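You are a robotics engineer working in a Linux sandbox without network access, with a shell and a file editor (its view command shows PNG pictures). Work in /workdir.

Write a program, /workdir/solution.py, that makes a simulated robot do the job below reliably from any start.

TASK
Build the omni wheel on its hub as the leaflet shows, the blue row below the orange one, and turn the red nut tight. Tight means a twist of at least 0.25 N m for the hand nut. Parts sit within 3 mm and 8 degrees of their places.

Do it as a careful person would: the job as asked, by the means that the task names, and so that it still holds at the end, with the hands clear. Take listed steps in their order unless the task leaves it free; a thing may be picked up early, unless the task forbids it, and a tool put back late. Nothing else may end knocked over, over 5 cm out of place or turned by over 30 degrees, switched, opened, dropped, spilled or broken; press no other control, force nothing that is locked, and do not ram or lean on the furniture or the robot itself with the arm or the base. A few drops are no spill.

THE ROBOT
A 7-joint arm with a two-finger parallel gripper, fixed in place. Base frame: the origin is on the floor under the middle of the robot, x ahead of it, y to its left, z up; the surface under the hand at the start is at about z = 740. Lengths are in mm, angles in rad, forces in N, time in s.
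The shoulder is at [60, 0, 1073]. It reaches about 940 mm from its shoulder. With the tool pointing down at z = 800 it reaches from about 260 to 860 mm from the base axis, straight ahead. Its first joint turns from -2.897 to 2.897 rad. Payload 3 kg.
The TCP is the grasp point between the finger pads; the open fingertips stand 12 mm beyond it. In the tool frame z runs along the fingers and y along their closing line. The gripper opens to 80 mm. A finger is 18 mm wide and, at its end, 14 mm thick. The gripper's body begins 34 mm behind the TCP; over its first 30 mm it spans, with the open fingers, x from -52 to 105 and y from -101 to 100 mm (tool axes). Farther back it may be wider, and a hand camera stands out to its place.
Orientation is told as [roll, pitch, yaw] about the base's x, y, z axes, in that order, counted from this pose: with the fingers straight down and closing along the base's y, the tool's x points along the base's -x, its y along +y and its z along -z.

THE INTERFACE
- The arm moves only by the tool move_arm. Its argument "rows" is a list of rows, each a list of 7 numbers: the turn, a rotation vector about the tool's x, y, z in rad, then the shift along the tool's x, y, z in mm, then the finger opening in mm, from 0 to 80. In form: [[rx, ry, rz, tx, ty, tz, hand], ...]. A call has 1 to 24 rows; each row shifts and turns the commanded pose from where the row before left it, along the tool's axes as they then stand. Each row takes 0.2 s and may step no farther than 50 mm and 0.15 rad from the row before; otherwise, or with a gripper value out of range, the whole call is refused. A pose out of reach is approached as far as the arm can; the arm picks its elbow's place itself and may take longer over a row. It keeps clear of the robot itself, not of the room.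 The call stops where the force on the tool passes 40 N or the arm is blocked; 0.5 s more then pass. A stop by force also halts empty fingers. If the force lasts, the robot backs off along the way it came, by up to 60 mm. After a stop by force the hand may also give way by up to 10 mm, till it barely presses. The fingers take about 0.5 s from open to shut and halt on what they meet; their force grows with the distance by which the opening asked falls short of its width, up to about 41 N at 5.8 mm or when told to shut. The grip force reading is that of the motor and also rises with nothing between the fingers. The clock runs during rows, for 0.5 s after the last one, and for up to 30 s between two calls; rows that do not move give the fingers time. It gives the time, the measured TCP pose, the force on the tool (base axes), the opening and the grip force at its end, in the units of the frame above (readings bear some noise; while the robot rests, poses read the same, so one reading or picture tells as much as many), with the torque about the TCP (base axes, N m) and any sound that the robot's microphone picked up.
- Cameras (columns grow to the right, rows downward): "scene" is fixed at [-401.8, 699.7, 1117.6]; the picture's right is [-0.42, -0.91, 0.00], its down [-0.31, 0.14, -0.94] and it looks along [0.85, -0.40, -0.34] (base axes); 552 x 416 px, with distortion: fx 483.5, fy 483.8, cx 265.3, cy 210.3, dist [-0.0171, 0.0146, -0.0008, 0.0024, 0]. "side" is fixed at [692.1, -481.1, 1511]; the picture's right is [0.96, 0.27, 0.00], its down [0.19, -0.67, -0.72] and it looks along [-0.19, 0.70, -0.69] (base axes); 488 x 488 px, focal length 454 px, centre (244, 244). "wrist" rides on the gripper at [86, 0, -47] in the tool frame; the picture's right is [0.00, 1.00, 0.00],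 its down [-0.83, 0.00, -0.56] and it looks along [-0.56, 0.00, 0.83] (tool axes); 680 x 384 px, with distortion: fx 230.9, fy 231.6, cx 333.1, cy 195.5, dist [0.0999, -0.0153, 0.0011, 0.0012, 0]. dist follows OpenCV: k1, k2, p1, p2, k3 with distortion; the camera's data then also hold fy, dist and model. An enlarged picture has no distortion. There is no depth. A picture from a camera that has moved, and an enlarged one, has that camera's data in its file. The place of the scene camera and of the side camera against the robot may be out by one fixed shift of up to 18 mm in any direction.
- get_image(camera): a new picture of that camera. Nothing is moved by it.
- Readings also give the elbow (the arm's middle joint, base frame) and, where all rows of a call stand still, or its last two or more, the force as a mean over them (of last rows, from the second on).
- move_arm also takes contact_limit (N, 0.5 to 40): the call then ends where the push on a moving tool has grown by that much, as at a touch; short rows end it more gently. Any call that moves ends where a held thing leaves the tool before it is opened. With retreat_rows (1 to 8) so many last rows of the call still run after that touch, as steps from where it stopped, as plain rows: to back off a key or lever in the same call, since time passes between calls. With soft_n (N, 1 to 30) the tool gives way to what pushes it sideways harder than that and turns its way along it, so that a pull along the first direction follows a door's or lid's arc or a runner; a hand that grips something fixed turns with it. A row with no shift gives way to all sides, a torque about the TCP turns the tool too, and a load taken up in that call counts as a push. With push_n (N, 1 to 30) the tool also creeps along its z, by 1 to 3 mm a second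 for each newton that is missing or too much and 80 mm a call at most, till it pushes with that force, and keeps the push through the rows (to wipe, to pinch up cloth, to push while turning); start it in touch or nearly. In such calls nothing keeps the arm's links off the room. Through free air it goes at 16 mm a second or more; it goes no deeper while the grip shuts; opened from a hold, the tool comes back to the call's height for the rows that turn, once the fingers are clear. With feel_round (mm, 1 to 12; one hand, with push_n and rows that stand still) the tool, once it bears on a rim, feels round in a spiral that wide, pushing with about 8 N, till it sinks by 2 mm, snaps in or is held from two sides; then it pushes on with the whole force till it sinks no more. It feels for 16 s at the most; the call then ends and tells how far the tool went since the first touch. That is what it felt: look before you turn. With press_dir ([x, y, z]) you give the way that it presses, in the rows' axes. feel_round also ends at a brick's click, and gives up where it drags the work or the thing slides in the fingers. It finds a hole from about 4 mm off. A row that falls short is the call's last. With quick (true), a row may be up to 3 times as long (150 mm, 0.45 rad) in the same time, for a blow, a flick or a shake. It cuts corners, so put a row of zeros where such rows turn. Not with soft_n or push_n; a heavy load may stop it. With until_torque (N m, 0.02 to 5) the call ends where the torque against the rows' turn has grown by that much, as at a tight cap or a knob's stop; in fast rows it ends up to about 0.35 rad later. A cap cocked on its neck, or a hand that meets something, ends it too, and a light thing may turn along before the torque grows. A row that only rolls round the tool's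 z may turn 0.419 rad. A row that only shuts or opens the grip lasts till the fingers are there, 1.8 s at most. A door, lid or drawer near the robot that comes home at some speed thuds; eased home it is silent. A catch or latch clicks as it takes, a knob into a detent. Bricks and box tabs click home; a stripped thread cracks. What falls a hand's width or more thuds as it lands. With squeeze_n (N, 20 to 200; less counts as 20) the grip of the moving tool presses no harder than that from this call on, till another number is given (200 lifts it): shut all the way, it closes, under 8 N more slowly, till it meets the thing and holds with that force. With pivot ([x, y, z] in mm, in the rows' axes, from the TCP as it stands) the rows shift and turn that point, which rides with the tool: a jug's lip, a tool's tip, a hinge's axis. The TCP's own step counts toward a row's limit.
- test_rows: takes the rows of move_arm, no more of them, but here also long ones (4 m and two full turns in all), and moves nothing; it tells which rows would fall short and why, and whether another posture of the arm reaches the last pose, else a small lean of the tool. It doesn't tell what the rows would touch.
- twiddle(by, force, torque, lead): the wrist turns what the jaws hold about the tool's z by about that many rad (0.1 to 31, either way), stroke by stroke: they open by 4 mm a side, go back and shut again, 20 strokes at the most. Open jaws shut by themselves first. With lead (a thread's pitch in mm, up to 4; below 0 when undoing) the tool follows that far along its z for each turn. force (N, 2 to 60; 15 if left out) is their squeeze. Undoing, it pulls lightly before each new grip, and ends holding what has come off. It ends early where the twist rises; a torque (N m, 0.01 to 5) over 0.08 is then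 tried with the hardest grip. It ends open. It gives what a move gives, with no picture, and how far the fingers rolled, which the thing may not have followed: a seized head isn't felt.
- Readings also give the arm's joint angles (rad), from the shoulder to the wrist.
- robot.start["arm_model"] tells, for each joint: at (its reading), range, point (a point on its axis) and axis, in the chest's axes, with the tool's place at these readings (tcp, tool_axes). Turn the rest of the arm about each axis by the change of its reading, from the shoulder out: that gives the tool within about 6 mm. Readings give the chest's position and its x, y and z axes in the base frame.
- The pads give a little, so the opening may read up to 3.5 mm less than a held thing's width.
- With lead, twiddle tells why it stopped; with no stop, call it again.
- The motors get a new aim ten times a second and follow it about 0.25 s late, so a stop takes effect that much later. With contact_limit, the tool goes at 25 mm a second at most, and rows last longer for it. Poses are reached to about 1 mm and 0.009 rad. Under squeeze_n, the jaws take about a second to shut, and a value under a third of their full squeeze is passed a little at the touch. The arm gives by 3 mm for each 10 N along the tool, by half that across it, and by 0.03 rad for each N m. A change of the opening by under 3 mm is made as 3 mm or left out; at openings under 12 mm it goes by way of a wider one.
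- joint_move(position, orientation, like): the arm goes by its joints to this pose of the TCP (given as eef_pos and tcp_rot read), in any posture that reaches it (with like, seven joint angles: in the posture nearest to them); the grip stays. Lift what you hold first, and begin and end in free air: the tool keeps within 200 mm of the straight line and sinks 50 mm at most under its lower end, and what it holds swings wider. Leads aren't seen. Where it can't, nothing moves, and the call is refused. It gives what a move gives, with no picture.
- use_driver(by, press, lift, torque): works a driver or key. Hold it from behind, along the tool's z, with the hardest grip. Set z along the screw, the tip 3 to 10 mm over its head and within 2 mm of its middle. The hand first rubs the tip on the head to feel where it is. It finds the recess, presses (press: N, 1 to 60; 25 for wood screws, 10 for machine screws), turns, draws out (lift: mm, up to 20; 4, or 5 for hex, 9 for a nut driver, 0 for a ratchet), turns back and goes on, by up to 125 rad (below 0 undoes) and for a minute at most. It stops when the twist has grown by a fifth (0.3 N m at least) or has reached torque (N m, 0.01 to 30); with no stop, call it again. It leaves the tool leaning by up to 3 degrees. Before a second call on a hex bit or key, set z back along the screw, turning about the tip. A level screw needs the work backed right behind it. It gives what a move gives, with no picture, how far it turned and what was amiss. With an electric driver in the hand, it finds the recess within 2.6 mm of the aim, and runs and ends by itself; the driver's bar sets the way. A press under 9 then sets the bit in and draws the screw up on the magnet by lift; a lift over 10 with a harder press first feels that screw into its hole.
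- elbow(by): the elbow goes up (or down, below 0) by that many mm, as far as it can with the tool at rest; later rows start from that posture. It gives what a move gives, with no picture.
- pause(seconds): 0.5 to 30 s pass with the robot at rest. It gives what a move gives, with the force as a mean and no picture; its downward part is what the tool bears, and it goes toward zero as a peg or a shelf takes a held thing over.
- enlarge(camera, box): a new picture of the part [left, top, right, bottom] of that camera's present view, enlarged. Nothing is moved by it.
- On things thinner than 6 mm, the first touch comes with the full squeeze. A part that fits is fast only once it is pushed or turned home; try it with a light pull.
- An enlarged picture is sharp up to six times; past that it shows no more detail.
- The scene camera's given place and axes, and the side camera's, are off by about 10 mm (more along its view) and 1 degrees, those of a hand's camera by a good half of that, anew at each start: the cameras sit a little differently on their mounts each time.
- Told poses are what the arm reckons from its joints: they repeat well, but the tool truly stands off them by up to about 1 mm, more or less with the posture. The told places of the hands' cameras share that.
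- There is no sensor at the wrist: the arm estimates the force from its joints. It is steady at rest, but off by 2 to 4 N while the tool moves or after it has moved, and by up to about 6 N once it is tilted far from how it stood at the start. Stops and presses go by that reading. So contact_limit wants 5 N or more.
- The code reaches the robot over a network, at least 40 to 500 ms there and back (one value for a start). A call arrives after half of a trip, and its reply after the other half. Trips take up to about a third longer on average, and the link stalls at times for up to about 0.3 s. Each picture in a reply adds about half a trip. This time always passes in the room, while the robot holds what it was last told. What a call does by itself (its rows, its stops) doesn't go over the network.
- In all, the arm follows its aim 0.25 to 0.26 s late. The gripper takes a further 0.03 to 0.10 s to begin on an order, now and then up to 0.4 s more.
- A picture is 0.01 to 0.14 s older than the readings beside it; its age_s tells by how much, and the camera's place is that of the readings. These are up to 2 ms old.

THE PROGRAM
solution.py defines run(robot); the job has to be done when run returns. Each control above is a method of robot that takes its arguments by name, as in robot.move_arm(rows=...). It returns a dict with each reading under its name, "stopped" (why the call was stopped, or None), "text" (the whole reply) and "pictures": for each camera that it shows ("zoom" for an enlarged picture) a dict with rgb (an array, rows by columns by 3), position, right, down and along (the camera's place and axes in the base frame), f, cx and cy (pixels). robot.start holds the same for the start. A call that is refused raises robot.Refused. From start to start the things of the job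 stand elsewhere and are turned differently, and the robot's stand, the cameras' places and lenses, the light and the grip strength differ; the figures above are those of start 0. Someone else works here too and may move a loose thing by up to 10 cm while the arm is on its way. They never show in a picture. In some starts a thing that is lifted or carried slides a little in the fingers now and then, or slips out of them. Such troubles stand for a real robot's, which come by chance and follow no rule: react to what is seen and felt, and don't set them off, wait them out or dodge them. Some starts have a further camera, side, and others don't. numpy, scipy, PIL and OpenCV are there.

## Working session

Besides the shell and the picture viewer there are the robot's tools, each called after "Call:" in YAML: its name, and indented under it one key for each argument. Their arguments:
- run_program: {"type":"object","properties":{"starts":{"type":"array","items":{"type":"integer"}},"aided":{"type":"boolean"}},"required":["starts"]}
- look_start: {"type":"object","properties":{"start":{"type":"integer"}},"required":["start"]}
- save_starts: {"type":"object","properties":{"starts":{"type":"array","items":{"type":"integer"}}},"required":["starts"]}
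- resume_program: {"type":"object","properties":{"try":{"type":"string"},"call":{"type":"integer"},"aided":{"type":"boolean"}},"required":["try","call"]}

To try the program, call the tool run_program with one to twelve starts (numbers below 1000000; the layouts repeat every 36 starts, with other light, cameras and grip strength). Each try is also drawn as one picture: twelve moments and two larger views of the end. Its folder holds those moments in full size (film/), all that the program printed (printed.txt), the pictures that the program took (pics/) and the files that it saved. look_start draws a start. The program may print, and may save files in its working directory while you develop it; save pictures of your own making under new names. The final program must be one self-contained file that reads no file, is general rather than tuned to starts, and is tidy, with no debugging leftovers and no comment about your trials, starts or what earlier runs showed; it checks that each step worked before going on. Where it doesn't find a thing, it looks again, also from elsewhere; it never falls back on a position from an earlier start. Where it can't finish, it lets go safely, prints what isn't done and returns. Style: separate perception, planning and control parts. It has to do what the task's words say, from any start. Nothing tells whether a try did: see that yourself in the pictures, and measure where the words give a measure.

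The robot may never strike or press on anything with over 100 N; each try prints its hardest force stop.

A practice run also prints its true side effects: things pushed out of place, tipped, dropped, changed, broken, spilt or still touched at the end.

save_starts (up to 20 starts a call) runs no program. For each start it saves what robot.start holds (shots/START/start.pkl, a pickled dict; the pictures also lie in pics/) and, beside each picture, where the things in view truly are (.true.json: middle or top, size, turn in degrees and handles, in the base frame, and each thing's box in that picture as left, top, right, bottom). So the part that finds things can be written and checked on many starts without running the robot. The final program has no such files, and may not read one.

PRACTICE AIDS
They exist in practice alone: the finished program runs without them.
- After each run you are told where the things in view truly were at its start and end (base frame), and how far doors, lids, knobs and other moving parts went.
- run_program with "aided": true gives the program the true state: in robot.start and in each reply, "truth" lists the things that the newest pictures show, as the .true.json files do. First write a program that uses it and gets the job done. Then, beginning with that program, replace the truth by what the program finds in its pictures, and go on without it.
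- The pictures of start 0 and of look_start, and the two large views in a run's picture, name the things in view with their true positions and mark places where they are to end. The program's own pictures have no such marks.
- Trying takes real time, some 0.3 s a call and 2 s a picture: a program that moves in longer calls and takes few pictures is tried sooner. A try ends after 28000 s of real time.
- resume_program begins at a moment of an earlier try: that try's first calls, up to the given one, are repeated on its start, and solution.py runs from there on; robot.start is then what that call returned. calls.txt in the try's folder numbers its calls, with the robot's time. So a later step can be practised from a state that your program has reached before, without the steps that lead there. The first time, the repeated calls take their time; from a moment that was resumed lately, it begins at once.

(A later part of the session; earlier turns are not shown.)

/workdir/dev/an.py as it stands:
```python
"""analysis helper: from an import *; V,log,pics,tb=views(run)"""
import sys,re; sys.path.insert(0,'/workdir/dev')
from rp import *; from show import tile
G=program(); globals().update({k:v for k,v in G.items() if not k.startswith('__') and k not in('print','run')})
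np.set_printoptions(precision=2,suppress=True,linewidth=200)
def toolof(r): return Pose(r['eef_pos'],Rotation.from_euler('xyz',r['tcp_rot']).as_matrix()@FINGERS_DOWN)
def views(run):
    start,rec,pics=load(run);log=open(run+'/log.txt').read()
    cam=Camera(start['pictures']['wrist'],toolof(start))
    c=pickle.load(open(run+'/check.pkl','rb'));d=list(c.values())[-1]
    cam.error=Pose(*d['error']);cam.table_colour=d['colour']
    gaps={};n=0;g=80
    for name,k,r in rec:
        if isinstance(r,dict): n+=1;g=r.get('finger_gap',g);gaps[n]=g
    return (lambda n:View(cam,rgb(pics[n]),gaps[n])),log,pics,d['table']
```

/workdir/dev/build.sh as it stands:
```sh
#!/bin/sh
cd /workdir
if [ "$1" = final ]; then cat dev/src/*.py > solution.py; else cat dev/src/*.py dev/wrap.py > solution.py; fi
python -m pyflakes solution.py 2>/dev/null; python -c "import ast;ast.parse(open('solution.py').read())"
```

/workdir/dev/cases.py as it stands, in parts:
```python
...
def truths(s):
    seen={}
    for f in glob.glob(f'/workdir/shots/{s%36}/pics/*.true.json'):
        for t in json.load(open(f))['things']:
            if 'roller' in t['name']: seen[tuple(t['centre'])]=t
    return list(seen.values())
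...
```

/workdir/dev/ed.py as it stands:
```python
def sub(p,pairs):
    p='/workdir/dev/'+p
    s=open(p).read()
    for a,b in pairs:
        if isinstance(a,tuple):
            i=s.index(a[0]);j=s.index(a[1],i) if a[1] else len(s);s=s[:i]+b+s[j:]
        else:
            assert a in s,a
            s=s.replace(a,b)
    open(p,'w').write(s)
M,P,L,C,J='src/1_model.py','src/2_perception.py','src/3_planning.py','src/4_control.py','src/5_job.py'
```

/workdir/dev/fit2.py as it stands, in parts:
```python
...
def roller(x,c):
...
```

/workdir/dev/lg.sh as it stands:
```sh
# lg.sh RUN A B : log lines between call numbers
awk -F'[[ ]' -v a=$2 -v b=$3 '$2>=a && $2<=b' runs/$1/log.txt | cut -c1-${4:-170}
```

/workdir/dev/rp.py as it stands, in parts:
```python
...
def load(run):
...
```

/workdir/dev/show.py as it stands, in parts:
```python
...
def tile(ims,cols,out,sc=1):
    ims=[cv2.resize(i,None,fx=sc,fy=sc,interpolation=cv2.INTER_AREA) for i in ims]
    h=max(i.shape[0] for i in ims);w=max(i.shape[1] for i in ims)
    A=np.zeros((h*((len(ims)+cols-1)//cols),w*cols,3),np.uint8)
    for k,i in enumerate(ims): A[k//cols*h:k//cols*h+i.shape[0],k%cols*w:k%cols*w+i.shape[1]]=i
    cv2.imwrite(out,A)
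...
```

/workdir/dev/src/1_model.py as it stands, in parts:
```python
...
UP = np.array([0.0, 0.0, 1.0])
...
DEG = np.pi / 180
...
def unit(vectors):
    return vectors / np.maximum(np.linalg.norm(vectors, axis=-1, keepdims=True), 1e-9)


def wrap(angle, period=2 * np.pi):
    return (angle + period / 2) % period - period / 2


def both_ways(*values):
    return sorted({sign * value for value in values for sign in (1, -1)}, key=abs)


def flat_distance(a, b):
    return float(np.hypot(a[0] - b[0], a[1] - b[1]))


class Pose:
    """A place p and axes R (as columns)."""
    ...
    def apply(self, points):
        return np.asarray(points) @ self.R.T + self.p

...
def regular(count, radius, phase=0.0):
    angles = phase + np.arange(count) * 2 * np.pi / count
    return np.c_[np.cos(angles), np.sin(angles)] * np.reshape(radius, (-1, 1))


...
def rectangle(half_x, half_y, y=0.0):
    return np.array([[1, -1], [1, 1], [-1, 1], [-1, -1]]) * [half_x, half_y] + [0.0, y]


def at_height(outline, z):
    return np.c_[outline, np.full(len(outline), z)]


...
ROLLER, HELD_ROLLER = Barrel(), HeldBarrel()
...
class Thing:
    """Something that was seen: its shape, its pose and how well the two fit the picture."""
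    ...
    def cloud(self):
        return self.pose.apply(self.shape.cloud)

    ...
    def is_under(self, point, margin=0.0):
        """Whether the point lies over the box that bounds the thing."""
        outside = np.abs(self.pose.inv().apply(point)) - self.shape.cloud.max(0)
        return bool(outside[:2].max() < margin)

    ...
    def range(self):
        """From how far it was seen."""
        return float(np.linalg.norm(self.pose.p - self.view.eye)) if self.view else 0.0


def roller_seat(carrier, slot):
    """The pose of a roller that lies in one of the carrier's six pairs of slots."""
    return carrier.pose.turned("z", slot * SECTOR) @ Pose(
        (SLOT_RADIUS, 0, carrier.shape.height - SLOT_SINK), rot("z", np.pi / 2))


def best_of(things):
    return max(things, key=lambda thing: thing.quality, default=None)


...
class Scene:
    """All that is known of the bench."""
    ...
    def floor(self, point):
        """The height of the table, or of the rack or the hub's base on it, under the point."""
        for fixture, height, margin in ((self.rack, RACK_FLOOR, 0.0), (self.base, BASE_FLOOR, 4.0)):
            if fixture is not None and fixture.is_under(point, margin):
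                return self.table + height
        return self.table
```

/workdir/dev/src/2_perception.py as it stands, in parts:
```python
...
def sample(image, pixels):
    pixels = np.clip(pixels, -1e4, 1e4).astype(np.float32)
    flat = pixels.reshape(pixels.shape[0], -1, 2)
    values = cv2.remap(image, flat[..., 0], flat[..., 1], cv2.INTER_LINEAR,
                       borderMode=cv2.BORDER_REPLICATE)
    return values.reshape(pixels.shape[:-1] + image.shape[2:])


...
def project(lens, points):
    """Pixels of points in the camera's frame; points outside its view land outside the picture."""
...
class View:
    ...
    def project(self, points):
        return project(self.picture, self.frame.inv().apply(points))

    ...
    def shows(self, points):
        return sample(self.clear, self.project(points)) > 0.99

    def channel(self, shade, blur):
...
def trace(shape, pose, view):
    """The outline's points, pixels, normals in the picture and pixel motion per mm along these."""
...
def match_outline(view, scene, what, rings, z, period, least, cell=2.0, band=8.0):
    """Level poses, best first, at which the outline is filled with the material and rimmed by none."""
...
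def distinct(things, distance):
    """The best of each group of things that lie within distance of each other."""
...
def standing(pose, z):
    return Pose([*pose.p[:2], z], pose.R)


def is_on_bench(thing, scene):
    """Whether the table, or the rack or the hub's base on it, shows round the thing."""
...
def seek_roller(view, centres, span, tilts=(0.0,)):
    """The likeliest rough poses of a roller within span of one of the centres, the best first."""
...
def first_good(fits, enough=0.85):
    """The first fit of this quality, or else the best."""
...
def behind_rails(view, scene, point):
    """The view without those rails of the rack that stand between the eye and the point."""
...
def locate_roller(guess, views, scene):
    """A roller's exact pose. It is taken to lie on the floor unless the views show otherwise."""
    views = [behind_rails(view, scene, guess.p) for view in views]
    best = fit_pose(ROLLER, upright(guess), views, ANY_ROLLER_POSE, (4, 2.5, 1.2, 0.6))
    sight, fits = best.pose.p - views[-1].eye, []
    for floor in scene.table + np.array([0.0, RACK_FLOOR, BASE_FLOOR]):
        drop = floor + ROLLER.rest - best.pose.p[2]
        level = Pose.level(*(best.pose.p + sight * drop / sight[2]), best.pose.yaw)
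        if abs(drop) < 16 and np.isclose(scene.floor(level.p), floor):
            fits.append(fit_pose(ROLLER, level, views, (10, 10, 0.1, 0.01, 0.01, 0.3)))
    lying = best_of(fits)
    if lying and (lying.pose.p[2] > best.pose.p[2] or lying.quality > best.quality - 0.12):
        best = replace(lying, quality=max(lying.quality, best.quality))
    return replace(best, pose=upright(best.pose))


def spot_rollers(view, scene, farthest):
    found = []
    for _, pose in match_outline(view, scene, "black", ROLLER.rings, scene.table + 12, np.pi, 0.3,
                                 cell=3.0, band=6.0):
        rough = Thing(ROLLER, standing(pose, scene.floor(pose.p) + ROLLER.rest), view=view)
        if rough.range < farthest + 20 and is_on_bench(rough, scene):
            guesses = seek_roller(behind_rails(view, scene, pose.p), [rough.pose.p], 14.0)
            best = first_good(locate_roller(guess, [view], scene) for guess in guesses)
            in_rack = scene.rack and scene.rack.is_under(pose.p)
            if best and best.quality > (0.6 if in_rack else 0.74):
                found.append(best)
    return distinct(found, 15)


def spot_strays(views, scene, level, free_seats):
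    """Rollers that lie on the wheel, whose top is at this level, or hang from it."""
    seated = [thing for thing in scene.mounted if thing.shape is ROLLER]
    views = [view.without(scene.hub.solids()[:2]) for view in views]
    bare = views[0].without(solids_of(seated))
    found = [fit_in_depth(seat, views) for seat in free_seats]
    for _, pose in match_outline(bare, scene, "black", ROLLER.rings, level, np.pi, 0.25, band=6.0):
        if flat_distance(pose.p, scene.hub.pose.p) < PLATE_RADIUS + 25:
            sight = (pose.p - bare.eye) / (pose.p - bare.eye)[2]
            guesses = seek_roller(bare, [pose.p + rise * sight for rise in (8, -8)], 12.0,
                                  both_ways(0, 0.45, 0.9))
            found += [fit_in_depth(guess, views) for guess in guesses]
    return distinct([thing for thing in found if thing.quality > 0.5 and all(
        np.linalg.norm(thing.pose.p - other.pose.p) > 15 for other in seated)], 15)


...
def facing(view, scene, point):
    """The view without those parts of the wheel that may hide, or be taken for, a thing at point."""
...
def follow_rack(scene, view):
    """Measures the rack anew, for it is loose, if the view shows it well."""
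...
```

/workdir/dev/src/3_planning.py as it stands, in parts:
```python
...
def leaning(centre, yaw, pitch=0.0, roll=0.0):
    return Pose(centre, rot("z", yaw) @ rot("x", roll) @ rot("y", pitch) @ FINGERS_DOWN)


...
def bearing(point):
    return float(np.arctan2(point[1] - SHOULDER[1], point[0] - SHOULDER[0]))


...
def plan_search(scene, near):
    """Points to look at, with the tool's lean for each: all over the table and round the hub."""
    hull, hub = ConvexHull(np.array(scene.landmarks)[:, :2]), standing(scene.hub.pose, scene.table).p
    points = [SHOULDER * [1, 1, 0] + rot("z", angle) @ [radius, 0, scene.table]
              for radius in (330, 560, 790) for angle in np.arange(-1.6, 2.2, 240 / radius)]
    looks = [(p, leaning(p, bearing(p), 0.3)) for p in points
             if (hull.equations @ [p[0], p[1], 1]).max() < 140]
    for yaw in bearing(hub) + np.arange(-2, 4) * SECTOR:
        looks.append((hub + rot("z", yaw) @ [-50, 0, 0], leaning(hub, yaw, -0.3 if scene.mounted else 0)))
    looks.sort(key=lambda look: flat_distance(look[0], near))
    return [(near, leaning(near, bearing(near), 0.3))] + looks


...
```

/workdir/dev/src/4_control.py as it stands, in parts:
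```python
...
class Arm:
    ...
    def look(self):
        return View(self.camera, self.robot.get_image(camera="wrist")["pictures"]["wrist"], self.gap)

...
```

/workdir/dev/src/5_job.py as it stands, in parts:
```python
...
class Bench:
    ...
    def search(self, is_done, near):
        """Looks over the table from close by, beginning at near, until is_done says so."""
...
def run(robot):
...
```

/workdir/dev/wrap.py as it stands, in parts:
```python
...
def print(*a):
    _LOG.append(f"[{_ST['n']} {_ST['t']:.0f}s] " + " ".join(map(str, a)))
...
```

View /workdir/dev/m.png

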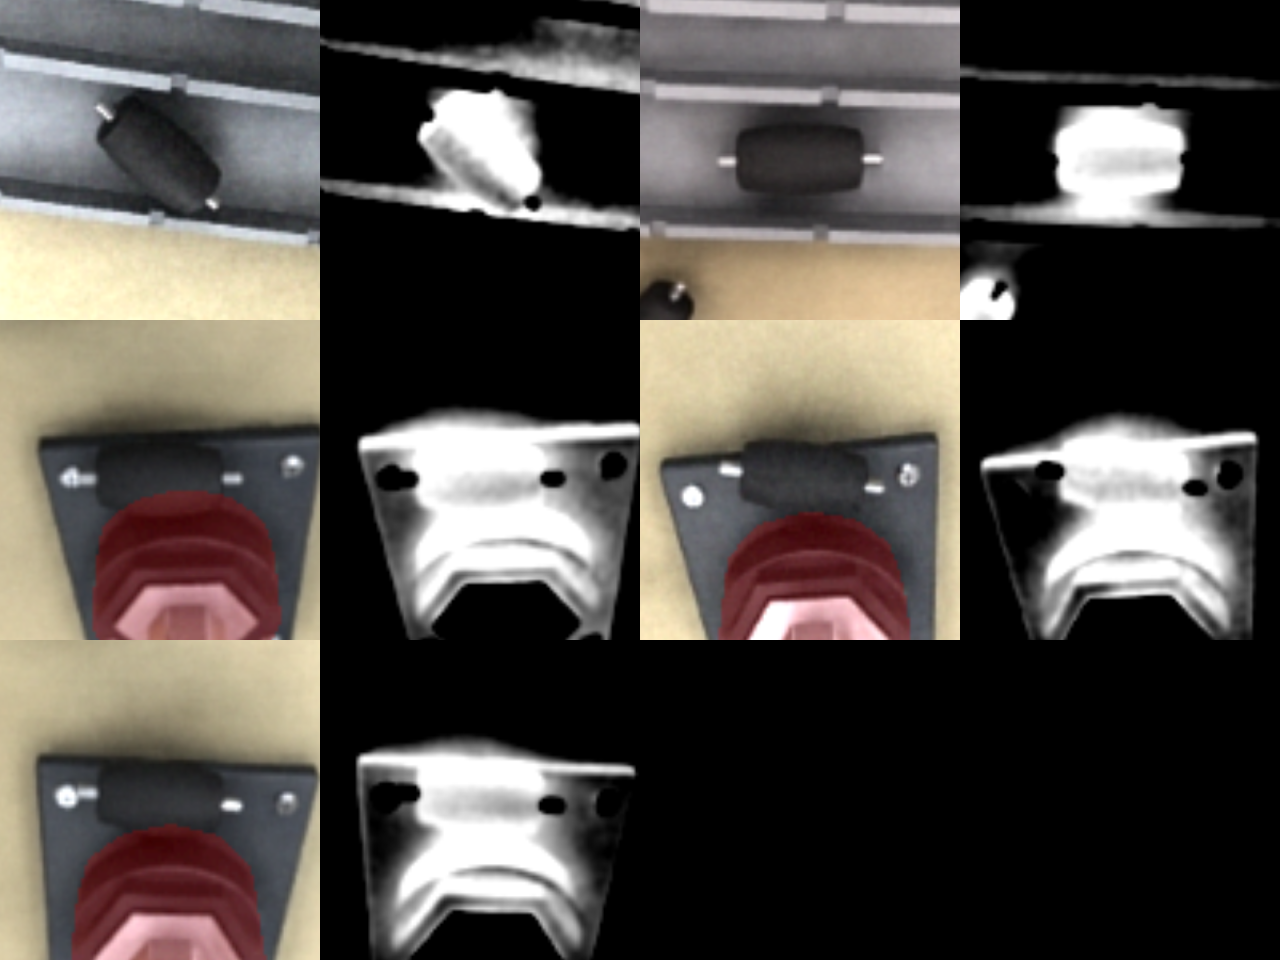

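```bash
cd /workdir && cat > dev/e37.py <<'EOF'
from ed import *
sub(P,[(('def spot_rollers(','def spot_strays'),'''def pin_pairs(view, scene, fixture):
    """Rough poses of rollers on the rack or the base, where their bright pins show best of them."""
    level = scene.floor(fixture.pose.p) + ROLLER.rest
    x, y = (np.arange(-half, half) for half in fixture.shape.cloud.max(0)[:2] + 26)
    points = standing(fixture.pose, level).apply(np.dstack([*np.meshgrid(x, y), 0 * np.outer(y, x)]))
    light = -sample(view.channel("dark", 0.6), view.project(points))
    ring = cv2.circle(np.zeros((13, 13), np.uint8), (6, 6), 6, 1)
    glint = (light - cv2.dilate(light, ring)) * view.shows(points)
    pins = points[(glint > 0.06) & (glint == cv2.dilate(glint, np.ones((7, 7))))]
    for a, b in itertools.combinations(pins, 2):
        barrel = view.project(np.linspace(a, b, 9)[2:-2])
        if 40 < np.linalg.norm(b - a) < 52 and sample(view.channel("bright", 0.7), barrel).max() < 0.42:
            yield Pose.level(*(a + b) / 2, np.arctan2(b[1] - a[1], b[0] - a[0]))


def spot_rollers(view, scene, farthest):
    found = []
    for _, pose in match_outline(view, scene, "black", ROLLER.rings, scene.table + 12, np.pi, 0.3,
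                                 cell=3.0, band=6.0):
        rough = Thing(ROLLER, standing(pose, scene.floor(pose.p) + ROLLER.rest), view=view)
        if rough.range < farthest + 20 and is_on_bench(rough, scene):
            guesses = seek_roller(behind_rails(view, scene, pose.p), [rough.pose.p], 14.0)
            best = first_good(locate_roller(guess, [view], scene) for guess in guesses)
            in_rack = scene.rack and scene.rack.is_under(pose.p)
            if best and best.quality > (0.6 if in_rack else 0.74):
                found.append(best)
    for fixture in filter(None, (scene.rack, scene.base)):
        found += [locate_roller(guess, [view], scene) for guess in pin_pairs(view, scene, fixture)
                  if np.linalg.norm(guess.p - view.eye) < 400]
    return distinct(found, 15)


''')])
EOF
python dev/e37.py; sh dev/build.sh
cat > dev/t36.py <<'EOF'
"""all wide views before the first pick: which fixture rollers are found, and phantoms"""
from cases import *
from multiprocessing import Pool
def one(run):
    s=int(run.split('start')[1]);V,log,pics,tb=views(run);T=truths(s)
    C=pickle.load(open(run+'/check.pkl','rb'));d=C[min(C)]
    m=re.search(r'\[(\d+) \d+s\]  picked',log);last=int(m[1]) if m else 1e9
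    first=int(re.search(r'\[(\d+) \d+s\] calib',log)[1])
    out=[]
    for n in pics:
        if n>=last or 'dist' not in pics[n] or n==0: continue
        sc=Scene(table=tb); sc.rack,sc.base,sc.hub=map(G['_unpack'],d['fix'])
        v=facing(V(n),sc,tb*UP);follow_rack(sc,v)
        pins=[locate_roller(g,[v],sc) for f in (sc.rack,sc.base) for g in pin_pairs(v,sc,f) if np.linalg.norm(g.p-v.eye)<400]
        old=G['pin_pairs'];G['pin_pairs']=lambda *a:[];plain=spot_rollers(v,sc,400);G['pin_pairs']=old
        used=[]
        for t in T:
            p=np.array(t['centre'],float)
            a=[x for x in pins if flat_distance(x.pose.p,p)<8];b=[x for x in plain if flat_distance(x.pose.p,p)<8];used+=a+b
            if p[2]>753.5 and np.linalg.norm(p-v.eye)<400 and v.shows(p[None])[0]:
                f=lambda L:'-' if not L else '%.2f %.1f %.0f'%(best_of(L).quality,flat_distance(best_of(L).pose.p,p),wrap(best_of(L).pose.yaw-t['yaw']*DEG,np.pi)/DEG)
                out.append(f"{run[5:]} {n} {p} d {np.linalg.norm(p-v.eye):.0f} el {np.degrees(np.arcsin(unit(v.eye-p)[2])):.0f} pins {f(a)} | plain {f(b)}")
        for k,L in (('pins',pins),('plain',plain)):
            for x in L:
                if x not in used and x.quality>.45 and x.range<400: out.append(f"{run[5:]} {n} PHANTOM {k} {x.pose.p} q {x.quality:.2f} nearest {min(flat_distance(x.pose.p,t['centre']) for t in T):.0f}")
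    return out
if __name__=='__main__':
    print('\n'.join(sum(Pool(os.cpu_count()).map(one,sorted(glob.glob('runs/019_*')+glob.glob('runs/020_*')+glob.glob('runs/021_*'))),[])))
EOF
time python dev/t36.py
```

```text
019_start0 31 [602. 150. 755.] d 310 el 54 pins 0.64 1.0 -0 | plain 0.62 1.0 -0
019_start0 47 [602. 150. 755.] d 309 el 42 pins - | plain 0.73 1.0 -1
019_start11 11 [ 506. -216.  755.] d 375 el 45 pins 0.82 1.7 5 | plain 0.81 1.7 5
019_start11 32 [ 506. -216.  755.] d 325 el 50 pins - | plain 0.94 1.4 0
019_start11 48 [ 506. -216.  755.] d 347 el 56 pins 0.90 1.2 1 | plain 0.89 1.2 1
019_start11 54 [ 506. -216.  755.] d 264 el 73 pins 0.92 0.1 -0 | plain 0.93 0.1 -0
019_start25 32 [ 574. -311.  755.] d 379 el 41 pins 0.67 0.1 4 | plain 0.71 0.1 4
019_start25 32 [681. -97. 759.] d 250 el 77 pins 0.96 0.2 0 | plain 0.97 0.2 1
019_start25 48 [681. -97. 759.] d 228 el 45 pins 0.63 5.3 4 | plain -
019_start25 54 [681. -97. 759.] d 291 el 44 pins - | plain 0.94 0.6 -1
019_start25 54 PHANTOM plain [ 529.89 -204.3   773.87] q 0.72 nearest 25
020_start10 31 [659. 192. 755.] d 346 el 46 pins 0.52 1.7 4 | plain -
020_start10 47 [659. 192. 755.] d 357 el 45 pins 0.47 1.9 2 | plain -
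020_start10 59 [659. 192. 755.] d 392 el 36 pins - | plain -
020_start10 63 [659. 192. 755.] d 350 el 41 pins 0.38 2.5 0 | plain -
020_start10 69 [655.  83. 755.] d 346 el 47 pins 0.56 1.8 -3 | plain -
020_start10 69 [659. 192. 755.] d 303 el 56 pins 0.85 1.4 1 | plain 0.85 1.4 1
020_start10 84 [655.  83. 755.] d 261 el 79 pins 0.89 0.6 -1 | plain 0.88 0.6 -1
020_start10 84 [659. 192. 755.] d 291 el 61 pins - | plain 0.93 0.6 -0
020_start10 87 [659. 192. 755.] d 234 el 62 pins - | plain -
020_start12 31 [534. 220. 755.] d 321 el 51 pins - | plain -
020_start12 31 PHANTOM pins [531.19 234.79 774.53] q 0.66 nearest 15
020_start12 31 PHANTOM plain [531.19 235.12 774.82] q 0.66 nearest 15
020_start13 32 [562. 155. 755.] d 357 el 44 pins 0.69 1.3 1 | plain -
020_start15 31 [716. 182. 755.] d 351 el 45 pins - | plain 0.83 2.1 -4
020_start15 47 [716. 182. 755.] d 363 el 44 pins - | plain 0.82 1.8 -3
020_start15 50 [716. 182. 755.] d 296 el 39 pins - | plain 0.77 0.5 0
020_start15 57 [716. 182. 755.] d 328 el 45 pins 0.67 2.3 -3 | plain 0.67 2.3 -3
020_start15 72 [716. 182. 755.] d 306 el 49 pins - | plain 0.85 0.7 -0
020_start15 84 [716. 182. 755.] d 312 el 54 pins - | plain 0.87 1.7 1
020_start15 90 [716. 182. 755.] d 259 el 64 pins 0.88 3.3 2 | plain 0.87 3.2 2
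020_start15 93 [716. 182. 755.] d 273 el 49 pins - | plain -
020_start25 31 [ 574. -311.  755.] d 380 el 41 pins 0.73 1.0 4 | plain 0.71 0.9 4
020_start25 31 [681. -97. 759.] d 252 el 77 pins 0.86 0.5 1 | plain 0.99 0.4 1
020_start25 47 [ 574. -311.  755.] d 379 el 42 pins - | plain 0.71 0.8 4
020_start25 47 [681. -97. 759.] d 260 el 74 pins 0.89 0.6 1 | plain 0.94 0.6 1
020_start25 50 [ 574. -311.  755.] d 370 el 39 pins - | plain 0.79 0.7 3
020_start25 50 [681. -97. 759.] d 291 el 51 pins - | plain 0.87 0.4 0
020_start25 54 [681. -97. 759.] d 279 el 54 pins - | plain 0.96 1.3 2
020_start25 57 [681. -97. 759.] d 258 el 62 pins 0.81 0.3 1 | plain -
020_start25 60 [681. -97. 759.] d 314 el 46 pins - | plain -
020_start25 63 [681. -97. 759.] d 273 el 67 pins 0.96 1.1 2 | plain 0.97 1.2 1
020_start25 67 [ 574. -311.  755.] d 390 el 36 pins - | plain 0.79 1.7 4
020_start25 67 [681. -97. 759.] d 260 el 61 pins 0.92 1.1 1 | plain 0.93 1.1 1
020_start25 71 [681. -97. 759.] d 311 el 53 pins - | plain 0.83 1.0 1
020_start25 74 [ 574. -311.  755.] d 293 el 59 pins 0.66 0.6 2 | plain 0.67 0.6 2
020_start25 74 [681. -97. 759.] d 284 el 61 pins 0.92 0.7 1 | plain 0.94 0.7 1
020_start25 83 PHANTOM pins [ 680.42 -107.86  761.29] q 0.47 nearest 11
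020_start25 92 [ 574. -311.  755.] d 293 el 52 pins - | plain 0.78 2.3 2
020_start25 95 [681. -97. 759.] d 230 el 46 pins 0.60 0.6 -1 | plain -
020_start28 11 [303. 421. 754.] d 345 el 49 pins - | plain 0.97 1.6 12
020_start28 31 [303. 421. 754.] d 262 el 73 pins - | plain 0.96 2.1 1
020_start28 31 [405. 335. 759.] d 254 el 76 pins - | plain 0.98 0.3 1
020_start28 47 [405. 335. 759.] d 230 el 56 pins 0.75 1.1 -0 | plain -
020_start3 53 PHANTOM plain [510.06 253.85 751.38] q 0.93 nearest 56
020_start3 56 PHANTOM plain [509.7  253.97 751.37] q 0.94 nearest 56
020_start30 31 [501.  64. 759.] d 252 el 76 pins 0.97 1.1 -2 | plain 0.98 1.1 -2
020_start30 41 [501.  64. 759.] d 293 el 46 pins - | plain 0.90 3.2 -2
020_start30 47 [501.  64. 759.] d 230 el 78 pins 0.98 0.3 -1 | plain 0.97 0.3 -1
020_start9 31 [583. 106. 755.] d 328 el 50 pins 0.82 0.7 1 | plain 0.87 0.8 1
020_start9 41 PHANTOM plain [375.18 296.45 776.92] q 0.80 nearest 21
021_start10 31 [659. 192. 755.] d 346 el 46 pins 0.53 1.5 4 | plain -
021_start10 47 [655.  83. 755.] d 266 el 71 pins 0.83 1.1 -0 | plain 0.83 1.1 -0
021_start10 47 [659. 192. 755.] d 267 el 71 pins - | plain 0.96 0.8 0
021_start10 50 [655.  83. 755.] d 281 el 49 pins 0.72 1.7 -1 | plain 0.72 1.7 -1
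021_start10 50 [659. 192. 755.] d 232 el 66 pins 0.74 1.2 0 | plain 0.76 1.1 0
021_start11 11 [ 506. -216.  755.] d 374 el 45 pins 0.76 2.2 5 | plain 0.76 2.2 6
021_start11 33 [ 506. -216.  755.] d 325 el 50 pins - | plain 0.94 1.3 -0
021_start11 49 [ 506. -216.  755.] d 265 el 72 pins 0.89 1.2 -1 | plain 0.88 1.2 -2
021_start11 52 [ 506. -216.  755.] d 266 el 73 pins 0.95 0.4 -1 | plain 0.95 0.4 -0
021_start11 55 [ 506. -216.  755.] d 295 el 59 pins - | plain 0.80 1.4 1
021_start11 61 [ 506. -216.  755.] d 230 el 66 pins - | plain 0.81 0.3 1
021_start13 31 [562. 155. 755.] d 356 el 45 pins 0.68 1.1 1 | plain 0.70 1.1 1
021_start13 50 [562. 155. 755.] d 231 el 65 pins - | plain 0.81 0.7 1
021_start17 32 [520. 292. 755.] d 305 el 55 pins 0.98 2.6 1 | plain 1.00 2.6 1
021_start17 48 [520. 292. 755.] d 230 el 66 pins 0.81 1.2 1 | plain 0.80 1.2 1
021_start2 31 [533. 214. 755.] d 360 el 44 pins - | plain -
021_start2 47 [533. 214. 755.] d 256 el 81 pins 0.94 1.0 1 | plain 0.96 1.0 1
021_start2 47 [695. 271. 755.] d 290 el 61 pins - | plain 0.86 1.9 3
021_start2 50 [533. 214. 755.] d 262 el 76 pins 0.93 0.9 1 | plain 0.91 0.9 1
021_start2 50 [695. 271. 755.] d 314 el 54 pins - | plain 0.80 2.4 5
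021_start2 56 [533. 214. 755.] d 346 el 33 pins - | plain 0.91 4.3 2
021_start2 59 [533. 214. 755.] d 316 el 47 pins - | plain 0.73 4.1 2
021_start2 65 [533. 214. 755.] d 329 el 45 pins 0.90 2.5 -1 | plain 0.90 2.5 -1
021_start2 73 [695. 271. 755.] d 261 el 62 pins - | plain 0.85 3.1 -0
021_start2 76 [533. 214. 755.] d 231 el 66 pins 0.97 0.1 -0 | plain 0.94 0.2 0
021_start2 76 [695. 271. 755.] d 319 el 41 pins - | plain 0.70 3.1 7
021_start31 32 [479. 192. 755.] d 343 el 47 pins - | plain -
021_start31 48 [479. 192. 755.] d 229 el 66 pins - | plain 0.80 0.7 2
real	1m20.653s
user	2m35.291s
sys	0m0.762s
```

```bash
cd /workdir && python - <<'EOF'
import sys; sys.path.insert(0,'dev')
from ed import *
sub(P,[('''        if abs(drop) < 16 and np.isclose(scene.floor(level.p), floor):
''','''        if abs(drop) < max(16, 0.09 * np.linalg.norm(sight)) and scene.floor(level.p) == floor:
''')])
sub(L,[('''    looks.sort(key=lambda look: flat_distance(look[0], near))
''','''    for corner in scene.rack.pose.apply(at_height(rectangle(50, 50), 0.0)) if scene.rack else ():
        looks.append((corner, leaning(corner, bearing(corner), 0.3)))
    looks.sort(key=lambda look: flat_distance(look[0], near))
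''')])
EOF
sh dev/build.sh; sh dev/lg.sh runs/020_start10 560 700 200 | head -70; grep -n "hub \[" runs/020_start10/log.txt | tail -1
```

```text
9:[35 59s] hub [469.4 342.7 774.6] yaw 14.9 tilt 0.0 q 0.96 | base [469.  343.9 740.7] yaw 40.6 tilt 0.0 q 0.94awk: fatal: cannot open file `runs/runs/020_start10/log.txt' for reading: No such file or directory
```

```bash
cd /workdir && sh dev/lg.sh 020_start10 500 700 200 | head -90
```

```text
[501 610s]   feel short 0.3 [425.9 294.3 819.7] [1.2, -1.0, 0.0]
[502 610s]   in dz 0.4 q 0.86 kin [-0.8 -0.   1.4]
[504 613s]  released roller [425.9 294.4 810.1] yaw 137.8 tilt 0.2 q 0.00
[505 613s]   carrier [469.9 342.3 797.8] 47.96 q 0.95
[511 625s]  measured roller [855.7 260.4 751.8] yaw 135.9 tilt 2.4 q 0.68
[514 630s]  measured roller [855.8 260.6 751.8] yaw 135.5 tilt 2.6 q 0.74
[516 633s]   feel short 0.8 [854.4 258.  759.1] [0.1, 1.4, -0.2]
[518 636s]  picked final=False gap 48.2 open 62 tilt 19 hand [-0.8  2.8  8. ] yaw 106
[521 641s]   feel short 0.6 [756.5  27.  760.2] [0.5, 0.1, 0.0]
[523 644s]  released roller [756.1  27.7 752.4] yaw 135.0 tilt 0.3 q 0.00
[532 652s]  measured roller [762.1  35.3 751.8] yaw 141.7 tilt 2.5 q 0.97
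[535 657s]   feel short 0.3 [762.2  35.4 757.9] [-0.3, -0.9, -0.7]
[537 660s]  picked final=True gap 20.0 open 34 tilt 3 hand [0. 0. 6.] yaw 180
[538 660s]   held [0.6 0.2 6.5] moved [-0.   0.2  0.2] turn [0.1 0.1 0.2] q 0.99
[541 663s]   held [0.3 0.1 9.7] moved [-0.4 -0.   3.2] turn [-0.   0.   0.2] q 0.78
[541 663s]   carrier [470.4 342.7 797.9] 47.90 q 0.82
[546 669s]   feel short 0.6 [489.8 280.4 819.8] [-0.9, 0.4, 0.2]
[547 669s]   in dz 0.2 q 0.86 kin [-0.5 -0.4  1.3]
[549 672s]  released roller [490.  280.4 810.1] yaw -162.0 tilt 0.4 q 0.00
[550 672s]   carrier [470.2 342.7 797.9] 47.74 q 0.88
[598 740s]  gone
[631 789s]  gone
[634 805s] Trying again: there is no clear way.
[643 832s] ONHUB orangeCarrier [469.7 342.3 798. ] yaw 47.8 tilt 0.1 q 0.86 dz 0.2 dyaw 0.1
[643 832s] SEAT 0 True off [0.2 0.3 0. ] axle 0.1 q 0.62
[643 832s] SEAT 1 True off [-0.1 -0.  -0. ] axle -0.1 q 0.59
[643 832s] SEAT 2 True off [ 1.2  0.5 -0. ] axle 0.7 q 0.57
[643 832s] SEAT 3 True off [-1.4 -0.4 -0. ] axle -0.5 q 0.60
[643 832s] SEAT 4 True off [-0.5 -0.3 -0. ] axle 0.0 q 0.44
[643 832s] SEAT 5 False off [-0.3  0.5  0. ] axle -2.4 q 0.14
[643 832s] strays 
[646 854s] Trying again: there is no clear way.
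[655 880s] ONHUB orangeCarrier [469.7 342.4 797.5] yaw 47.8 tilt 0.0 q 0.87 dz -0.3 dyaw -0.0
[655 880s] SEAT 0 True off [0.5 0.2 0. ] axle 0.5 q 0.60
[655 880s] SEAT 1 True off [-0.2 -0.2 -0. ] axle -0.3 q 0.57
[655 880s] SEAT 2 True off [ 0.6  0.5 -0. ] axle 0.5 q 0.54
[655 880s] SEAT 3 True off [ 0.  -0.3 -0. ] axle 0.2 q 0.53
[655 880s] SEAT 4 True off [-0.9 -0.3 -0. ] axle -0.3 q 0.51
[655 880s] SEAT 5 False off [-1.  -0.1  0. ] axle -1.4 q 0.13
[655 880s] strays 
[658 902s] Trying again: there is no clear way.
[667 927s] ONHUB orangeCarrier [469.5 342.4 797.5] yaw 47.7 tilt 0.1 q 0.86 dz -0.3 dyaw -0.0
[667 927s] SEAT 0 True off [ 0.3 -0.1  0. ] axle 0.2 q 0.57
[667 927s] SEAT 1 True off [-0.3 -0.3  0. ] axle -0.2 q 0.59
[667 927s] SEAT 2 True off [ 0.5  0.4 -0. ] axle 0.6 q 0.54
[667 927s] SEAT 3 True off [ 0.1 -0.2 -0. ] axle 0.4 q 0.63
[667 927s] SEAT 4 True off [-1.  -0.4 -0. ] axle -0.7 q 0.52
[667 927s] SEAT 5 False off [-0.6  0.9  0. ] axle -3.3 q 0.11
[667 927s] strays 
[673 986s]  measured False roller [499.  273.9 763.1] yaw 41.4 tilt 5.2 q 0.75 fit 0.00
[676 988s]  gone
```

```bash
cd /workdir && cat > dev/t37.py <<'EOF'
from cases import *
run='runs/020_start10';V,log,pics,tb=views(run);C=pickle.load(open(run+'/check.pkl','rb'));d=C[max(C)]
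ims=[]
for n in pics:
    if 550<n<700 and 'dist' in pics[n]:
        sc=Scene(table=tb); sc.rack,sc.base,sc.hub=map(G['_unpack'],d['fix']);sc.mounted=list(map(G['_unpack'],d['mounted']))
        c=sc.mounted[-1];sc.mounted+=[Thing(ROLLER,roller_seat(c,k)) for k in range(5)]
        v=facing(V(n),sc,tb*UP);follow_rack(sc,v)
        L=[t for t in spot_rollers(v,sc,400) if t.quality>.55 and t.range<400 and is_on_bench(t,sc)]
        if L: print(n,[(t.pose.p,round(t.quality,2),round(v.shows(t.cloud()).mean(),2)) for t in L])
        for t in L:
            if flat_distance(t.pose.p,sc.hub.pose.p)<130:
                u=v.project(t.pose.p);s=3;A=np.array([[s,0,200-s*u[0]],[0,s,200-s*u[1]]])
                im=v.picture['rgb'][...,::-1].copy();im[v.clear<1]=im[v.clear<1]//4*3+np.uint8([0,0,40])
                im=cv2.warpAffine(cv2.convertScaleAbs(im,alpha=1.5),A,(400,400))
                for q in trace(ROLLER,t.pose,v)[1]: cv2.circle(im,tuple(int(x) for x in A@[*q,1]),1,(0,255,0),-1)
                ims.append(im)
if ims: tile(ims,3,'dev/m.png',1)
EOF
python dev/t37.py
```

```text
554 [(array([659.4 , 192.44, 755.58]), 0.77, np.float64(1.0))]
560 [(array([659.14, 191.29, 755.59]), 0.91, np.float64(1.0))]
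569 [(array([658.39, 190.58, 755.59]), 0.88, np.float64(1.0))]
595 [(array([580.6 , 207.93, 773.07]), 0.66, np.float64(1.0))]
601 [(array([658.49, 191.31, 755.59]), 0.76, np.float64(1.0))]
604 [(array([658.22, 190.85, 755.6 ]), 0.75, np.float64(1.0))]
613 [(array([658.76, 191.39, 755.59]), 0.89, np.float64(1.0))]
627 [(array([584.42, 204.22, 769.58]), 0.63, np.float64(1.0))]
631 [(array([658.73, 191.68, 755.58]), 0.98, np.float64(1.0))]
637 [(array([495.92, 277.99, 758.46]), 0.75, np.float64(0.82))]
646 [(array([658.08, 191.01, 755.6 ]), 1.0, np.float64(1.0))]
649 [(array([657.81, 191.01, 755.58]), 0.89, np.float64(1.0))]
658 [(array([658.22, 190.9 , 755.6 ]), 0.98, np.float64(1.0))]
661 [(array([657.94, 191.06, 755.58]), 0.94, np.float64(1.0))]
676 [(array([657.48, 191.02, 755.59]), 0.89, np.float64(1.0))]
679 [(array([657.53, 190.24, 755.57]), 0.92, np.float64(1.0))]
685 [(array([658.19, 191.13, 755.6 ]), 0.83, np.float64(1.0))]
```

```bash
cd /workdir && sed -i 's/if flat_distance(t.pose.p,sc.hub.pose.p)<130:/if flat_distance(t.pose.p,(658,191))>10:/' dev/t37.py && python dev/t37.py >/dev/null
```

```text
(no output)
```

View /workdir/dev/m.png

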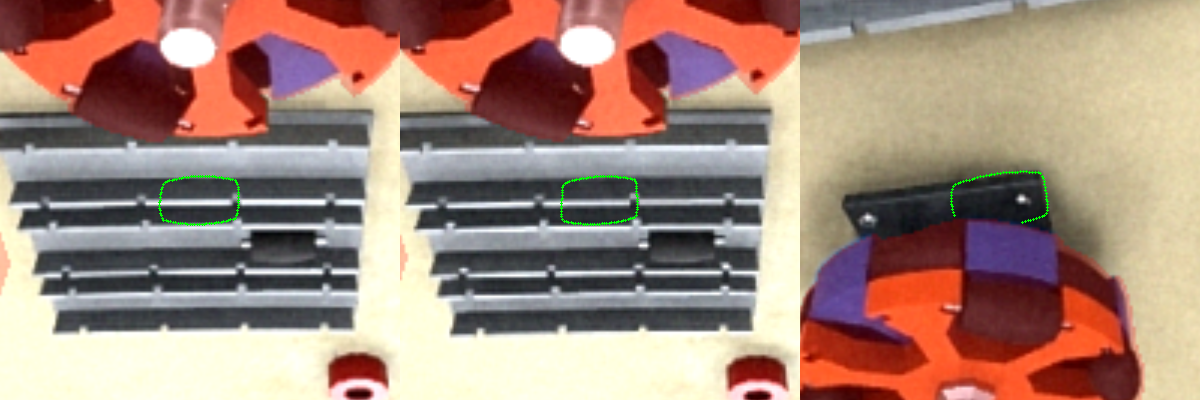

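```bash
cd /workdir && cat > dev/e38.py <<'EOF'
from ed import *
sub(P,[(('def pin_pairs(','def spot_strays'),'''def glint(view, points):
    """By how much each point outshines all that lies 6 mm round it, as a roller's pin does."""
    def light(places):
        return -sample(view.channel("dark", 0.6), view.project(places))

    rim = np.max([light(points + offset) for offset in at_height(regular(14, 6.0), 0.0)], 0)
    return (light(points) - rim) * view.shows(points)


def shows_pin(roller):
    ends = list(itertools.product(both_ways(20.5, 22, 23.5, 25), both_ways(0, 1.5, 3), [1.0]))
    return glint(roller.view, roller.pose.apply(ends)).max() > 0.06


def pin_pairs(view, scene, fixture):
    """Rough poses of rollers on the rack or the base, where their pins show better than they do."""
    x, y = (np.arange(-half, half, 1.5) for half in fixture.shape.cloud.max(0)[:2] + 26)
    level = standing(fixture.pose, scene.floor(fixture.pose.p) + ROLLER.rest)
    points = level.apply(np.dstack([*np.meshgrid(x, y), np.zeros((len(y), len(x)))]))
    shine = glint(view, points)
    pins = points[(shine > 0.06) & (shine == cv2.dilate(shine, np.ones((5, 5))))]
    for a, b in itertools.combinations(pins, 2):
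        if 40 < np.linalg.norm(b - a) < 52 and sample(
                view.channel("bright", 0.7), view.project(np.linspace(a, b, 9)[2:-2])).max() < 0.42:
            yield Pose.level(*(a + b) / 2, np.arctan2(b[1] - a[1], b[0] - a[0]))


def spot_rollers(view, scene, farthest):
    fixtures, guesses = [fixture for fixture in (scene.rack, scene.base) if fixture], []
    for _, pose in match_outline(view, scene, "black", ROLLER.rings, scene.table + 12, np.pi, 0.3,
                                 cell=3.0, band=6.0):
        rough = Thing(ROLLER, standing(pose, scene.floor(pose.p) + ROLLER.rest), view=view)
        if rough.range < farthest + 20 and is_on_bench(rough, scene):
            guesses += seek_roller(behind_rails(view, scene, pose.p), [rough.pose.p], 14.0)[:1]
    for fixture in fixtures:
        if np.linalg.norm(fixture.pose.p - view.eye) < 450:
            guesses += pin_pairs(view, scene, fixture)

    def is_real(roller):
        if any(fixture.is_under(roller.pose.p, 5.0) for fixture in fixtures):
            return roller.quality > 0.55 and shows_pin(roller)
        return roller.quality > 0.74

    return distinct(filter(is_real, (locate_roller(guess, [view], scene) for guess in guesses)), 15)


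''')])
EOF
python dev/e38.py; sh dev/build.sh; python dev/t37.py; time python dev/t36.py
```

```text
560 [(array([659.14, 191.29, 755.59]), 0.91, np.float64(1.0))]
569 [(array([658.39, 190.58, 755.59]), 0.88, np.float64(1.0))]
601 [(array([658.48, 191.29, 755.59]), 0.77, np.float64(1.0))]
604 [(array([658.22, 190.85, 755.6 ]), 0.75, np.float64(1.0))]
613 [(array([658.76, 191.39, 755.59]), 0.89, np.float64(1.0))]
627 [(array([584.42, 204.22, 769.58]), 0.63, np.float64(1.0))]
631 [(array([658.73, 191.68, 755.58]), 0.98, np.float64(1.0))]
637 [(array([495.92, 277.99, 758.46]), 0.75, np.float64(0.82))]
646 [(array([658.08, 191.03, 755.6 ]), 1.0, np.float64(1.0))]
649 [(array([657.8 , 190.99, 755.58]), 0.89, np.float64(1.0))]
658 [(array([658.24, 190.91, 755.6 ]), 0.97, np.float64(1.0))]
661 [(array([657.95, 191.08, 755.58]), 0.95, np.float64(1.0))]
676 [(array([657.48, 191.02, 755.59]), 0.89, np.float64(1.0))]
679 [(array([657.53, 190.24, 755.57]), 0.92, np.float64(1.0))]
685 [(array([658.19, 191.13, 755.6 ]), 0.83, np.float64(1.0))]
019_start0 31 [602. 150. 755.] d 310 el 54 pins 0.62 0.9 -0 | plain -
019_start0 47 [602. 150. 755.] d 309 el 42 pins - | plain 0.73 1.0 -1
019_start11 11 [ 506. -216.  755.] d 375 el 45 pins 0.81 1.7 6 | plain 0.80 1.7 6
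019_start11 32 [ 506. -216.  755.] d 325 el 50 pins - | plain -
019_start11 48 [ 506. -216.  755.] d 347 el 56 pins 0.89 1.2 1 | plain 0.89 1.2 1
019_start11 54 [ 506. -216.  755.] d 264 el 73 pins 0.94 0.1 -0 | plain 0.93 0.1 -0
019_start25 32 [ 574. -311.  755.] d 379 el 41 pins 0.67 0.1 4 | plain 0.71 0.1 4
019_start25 32 [681. -97. 759.] d 250 el 77 pins 0.97 0.2 1 | plain 0.97 0.2 1
019_start25 48 [681. -97. 759.] d 228 el 45 pins 0.65 5.5 5 | plain 0.62 5.4 3
019_start25 54 [681. -97. 759.] d 291 el 44 pins - | plain -
020_start10 31 [659. 192. 755.] d 346 el 46 pins 0.53 1.6 5 | plain -
020_start10 47 [659. 192. 755.] d 357 el 45 pins 0.47 2.0 2 | plain -
020_start10 59 [659. 192. 755.] d 392 el 36 pins - | plain -
020_start10 63 [659. 192. 755.] d 350 el 41 pins 0.42 2.6 -0 | plain -
020_start10 69 [655.  83. 755.] d 346 el 47 pins 0.61 1.8 -3 | plain -
020_start10 69 [659. 192. 755.] d 303 el 56 pins 0.84 1.4 1 | plain 0.85 1.4 1
020_start10 84 [655.  83. 755.] d 261 el 79 pins 0.90 0.6 -1 | plain 0.88 0.6 -1
020_start10 84 [659. 192. 755.] d 291 el 61 pins 0.38 3.1 17 | plain 0.93 0.6 -0
020_start10 87 [659. 192. 755.] d 234 el 62 pins - | plain -
020_start12 31 [534. 220. 755.] d 321 el 51 pins - | plain -
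020_start12 31 PHANTOM pins [531.27 234.72 774.4 ] q 0.64 nearest 15
020_start12 31 PHANTOM plain [531.19 235.12 774.82] q 0.66 nearest 15
020_start13 32 [562. 155. 755.] d 357 el 44 pins 0.69 1.3 1 | plain -
020_start15 31 [716. 182. 755.] d 351 el 45 pins - | plain -
020_start15 47 [716. 182. 755.] d 363 el 44 pins - | plain -
020_start15 50 [716. 182. 755.] d 296 el 39 pins - | plain -
020_start15 57 [716. 182. 755.] d 328 el 45 pins - | plain -
020_start15 72 [716. 182. 755.] d 306 el 49 pins - | plain 0.84 0.7 -0
020_start15 84 [716. 182. 755.] d 312 el 54 pins - | plain 0.86 1.7 1
020_start15 90 [716. 182. 755.] d 259 el 64 pins 0.83 3.2 2 | plain 0.84 3.2 2
020_start15 93 [716. 182. 755.] d 273 el 49 pins - | plain -
020_start25 31 [ 574. -311.  755.] d 380 el 41 pins 0.69 1.0 4 | plain 0.71 0.9 4
020_start25 31 [681. -97. 759.] d 252 el 77 pins 0.96 0.4 1 | plain 0.99 0.4 1
020_start25 47 [ 574. -311.  755.] d 379 el 42 pins - | plain 0.71 0.8 4
020_start25 47 [681. -97. 759.] d 260 el 74 pins 0.89 0.6 1 | plain 0.94 0.6 1
020_start25 50 [ 574. -311.  755.] d 370 el 39 pins - | plain 0.79 0.7 3
020_start25 50 [681. -97. 759.] d 291 el 51 pins - | plain -
020_start25 54 [681. -97. 759.] d 279 el 54 pins - | plain -
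020_start25 57 [681. -97. 759.] d 258 el 62 pins 0.82 0.2 1 | plain -
020_start25 60 [681. -97. 759.] d 314 el 46 pins - | plain -
020_start25 63 [681. -97. 759.] d 273 el 67 pins - | plain 0.97 1.2 1
020_start25 67 [ 574. -311.  755.] d 390 el 36 pins - | plain 0.79 1.7 4
020_start25 67 [681. -97. 759.] d 260 el 61 pins 0.93 1.1 1 | plain 0.93 1.1 1
020_start25 71 [681. -97. 759.] d 311 el 53 pins - | plain -
020_start25 74 [ 574. -311.  755.] d 293 el 59 pins 0.64 0.6 2 | plain 0.67 0.6 2
020_start25 74 [681. -97. 759.] d 284 el 61 pins 0.93 0.7 1 | plain 0.94 0.7 1
020_start25 83 PHANTOM pins [ 680.36 -108.96  762.09] q 0.47 nearest 12
020_start25 92 [ 574. -311.  755.] d 293 el 52 pins - | plain 0.76 2.2 2
020_start25 95 [681. -97. 759.] d 230 el 46 pins 0.56 3.5 -10 | plain 0.62 4.9 2
020_start28 11 [303. 421. 754.] d 345 el 49 pins - | plain 0.97 1.6 12
020_start28 31 [303. 421. 754.] d 262 el 73 pins - | plain 0.96 2.1 1
020_start28 31 [405. 335. 759.] d 254 el 76 pins - | plain 0.98 0.3 1
020_start28 47 [405. 335. 759.] d 230 el 56 pins 0.74 1.0 -0 | plain -
020_start3 53 PHANTOM plain [510.06 253.85 751.38] q 0.93 nearest 56
020_start3 56 PHANTOM plain [509.7  253.97 751.37] q 0.94 nearest 56
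020_start30 31 [501.  64. 759.] d 252 el 76 pins 0.96 1.1 -2 | plain 0.98 1.1 -2
020_start30 41 [501.  64. 759.] d 293 el 46 pins - | plain 0.90 3.2 -2
020_start30 47 [501.  64. 759.] d 230 el 78 pins 0.99 0.3 -1 | plain 0.97 0.3 -1
020_start9 31 [583. 106. 755.] d 328 el 50 pins 0.88 0.7 1 | plain 0.87 0.8 1
020_start9 41 PHANTOM plain [375.18 296.45 776.92] q 0.80 nearest 21
021_start10 31 [659. 192. 755.] d 346 el 46 pins 0.52 1.5 4 | plain -
021_start10 47 [655.  83. 755.] d 266 el 71 pins 0.82 1.1 -0 | plain 0.82 1.1 -0
021_start10 47 [659. 192. 755.] d 267 el 71 pins - | plain -
021_start10 50 [655.  83. 755.] d 281 el 49 pins 0.73 1.8 -1 | plain 0.72 1.7 -1
021_start10 50 [659. 192. 755.] d 232 el 66 pins 0.74 1.2 0 | plain 0.76 1.1 0
021_start11 11 [ 506. -216.  755.] d 374 el 45 pins 0.76 2.2 6 | plain 0.76 2.2 6
021_start11 33 [ 506. -216.  755.] d 325 el 50 pins - | plain -
021_start11 49 [ 506. -216.  755.] d 265 el 72 pins 0.88 1.2 -1 | plain 0.88 1.2 -2
021_start11 52 [ 506. -216.  755.] d 266 el 73 pins 0.94 0.4 -1 | plain 0.95 0.4 -0
021_start11 55 [ 506. -216.  755.] d 295 el 59 pins - | plain -
021_start11 61 [ 506. -216.  755.] d 230 el 66 pins - | plain -
021_start13 31 [562. 155. 755.] d 356 el 45 pins 0.71 1.0 0 | plain -
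021_start13 50 [562. 155. 755.] d 231 el 65 pins - | plain 0.81 0.7 1
021_start17 32 [520. 292. 755.] d 305 el 55 pins 0.98 2.5 1 | plain 1.00 2.6 1
021_start17 48 [520. 292. 755.] d 230 el 66 pins 0.81 1.2 1 | plain 0.80 1.2 1
021_start2 31 [533. 214. 755.] d 360 el 44 pins - | plain -
021_start2 47 [533. 214. 755.] d 256 el 81 pins 0.98 1.0 1 | plain 0.96 1.0 1
021_start2 47 [695. 271. 755.] d 290 el 61 pins - | plain 0.86 1.9 3
021_start2 50 [533. 214. 755.] d 262 el 76 pins 0.93 0.9 1 | plain 0.91 0.9 1
021_start2 50 [695. 271. 755.] d 314 el 54 pins - | plain 0.80 2.4 5
021_start2 56 [533. 214. 755.] d 346 el 33 pins - | plain -
021_start2 59 [533. 214. 755.] d 316 el 47 pins - | plain 0.73 4.1 2
021_start2 65 [533. 214. 755.] d 329 el 45 pins 0.90 2.5 -1 | plain 0.90 2.5 -1
021_start2 73 [695. 271. 755.] d 261 el 62 pins - | plain -
021_start2 76 [533. 214. 755.] d 231 el 66 pins 0.94 0.2 -0 | plain 0.94 0.2 0
021_start2 76 [695. 271. 755.] d 319 el 41 pins - | plain 0.70 3.1 7
021_start31 32 [479. 192. 755.] d 343 el 47 pins - | plain -
021_start31 48 [479. 192. 755.] d 229 el 66 pins - | plain -
real	1m29.924s
user	2m51.204s
sys	0m0.667s
```

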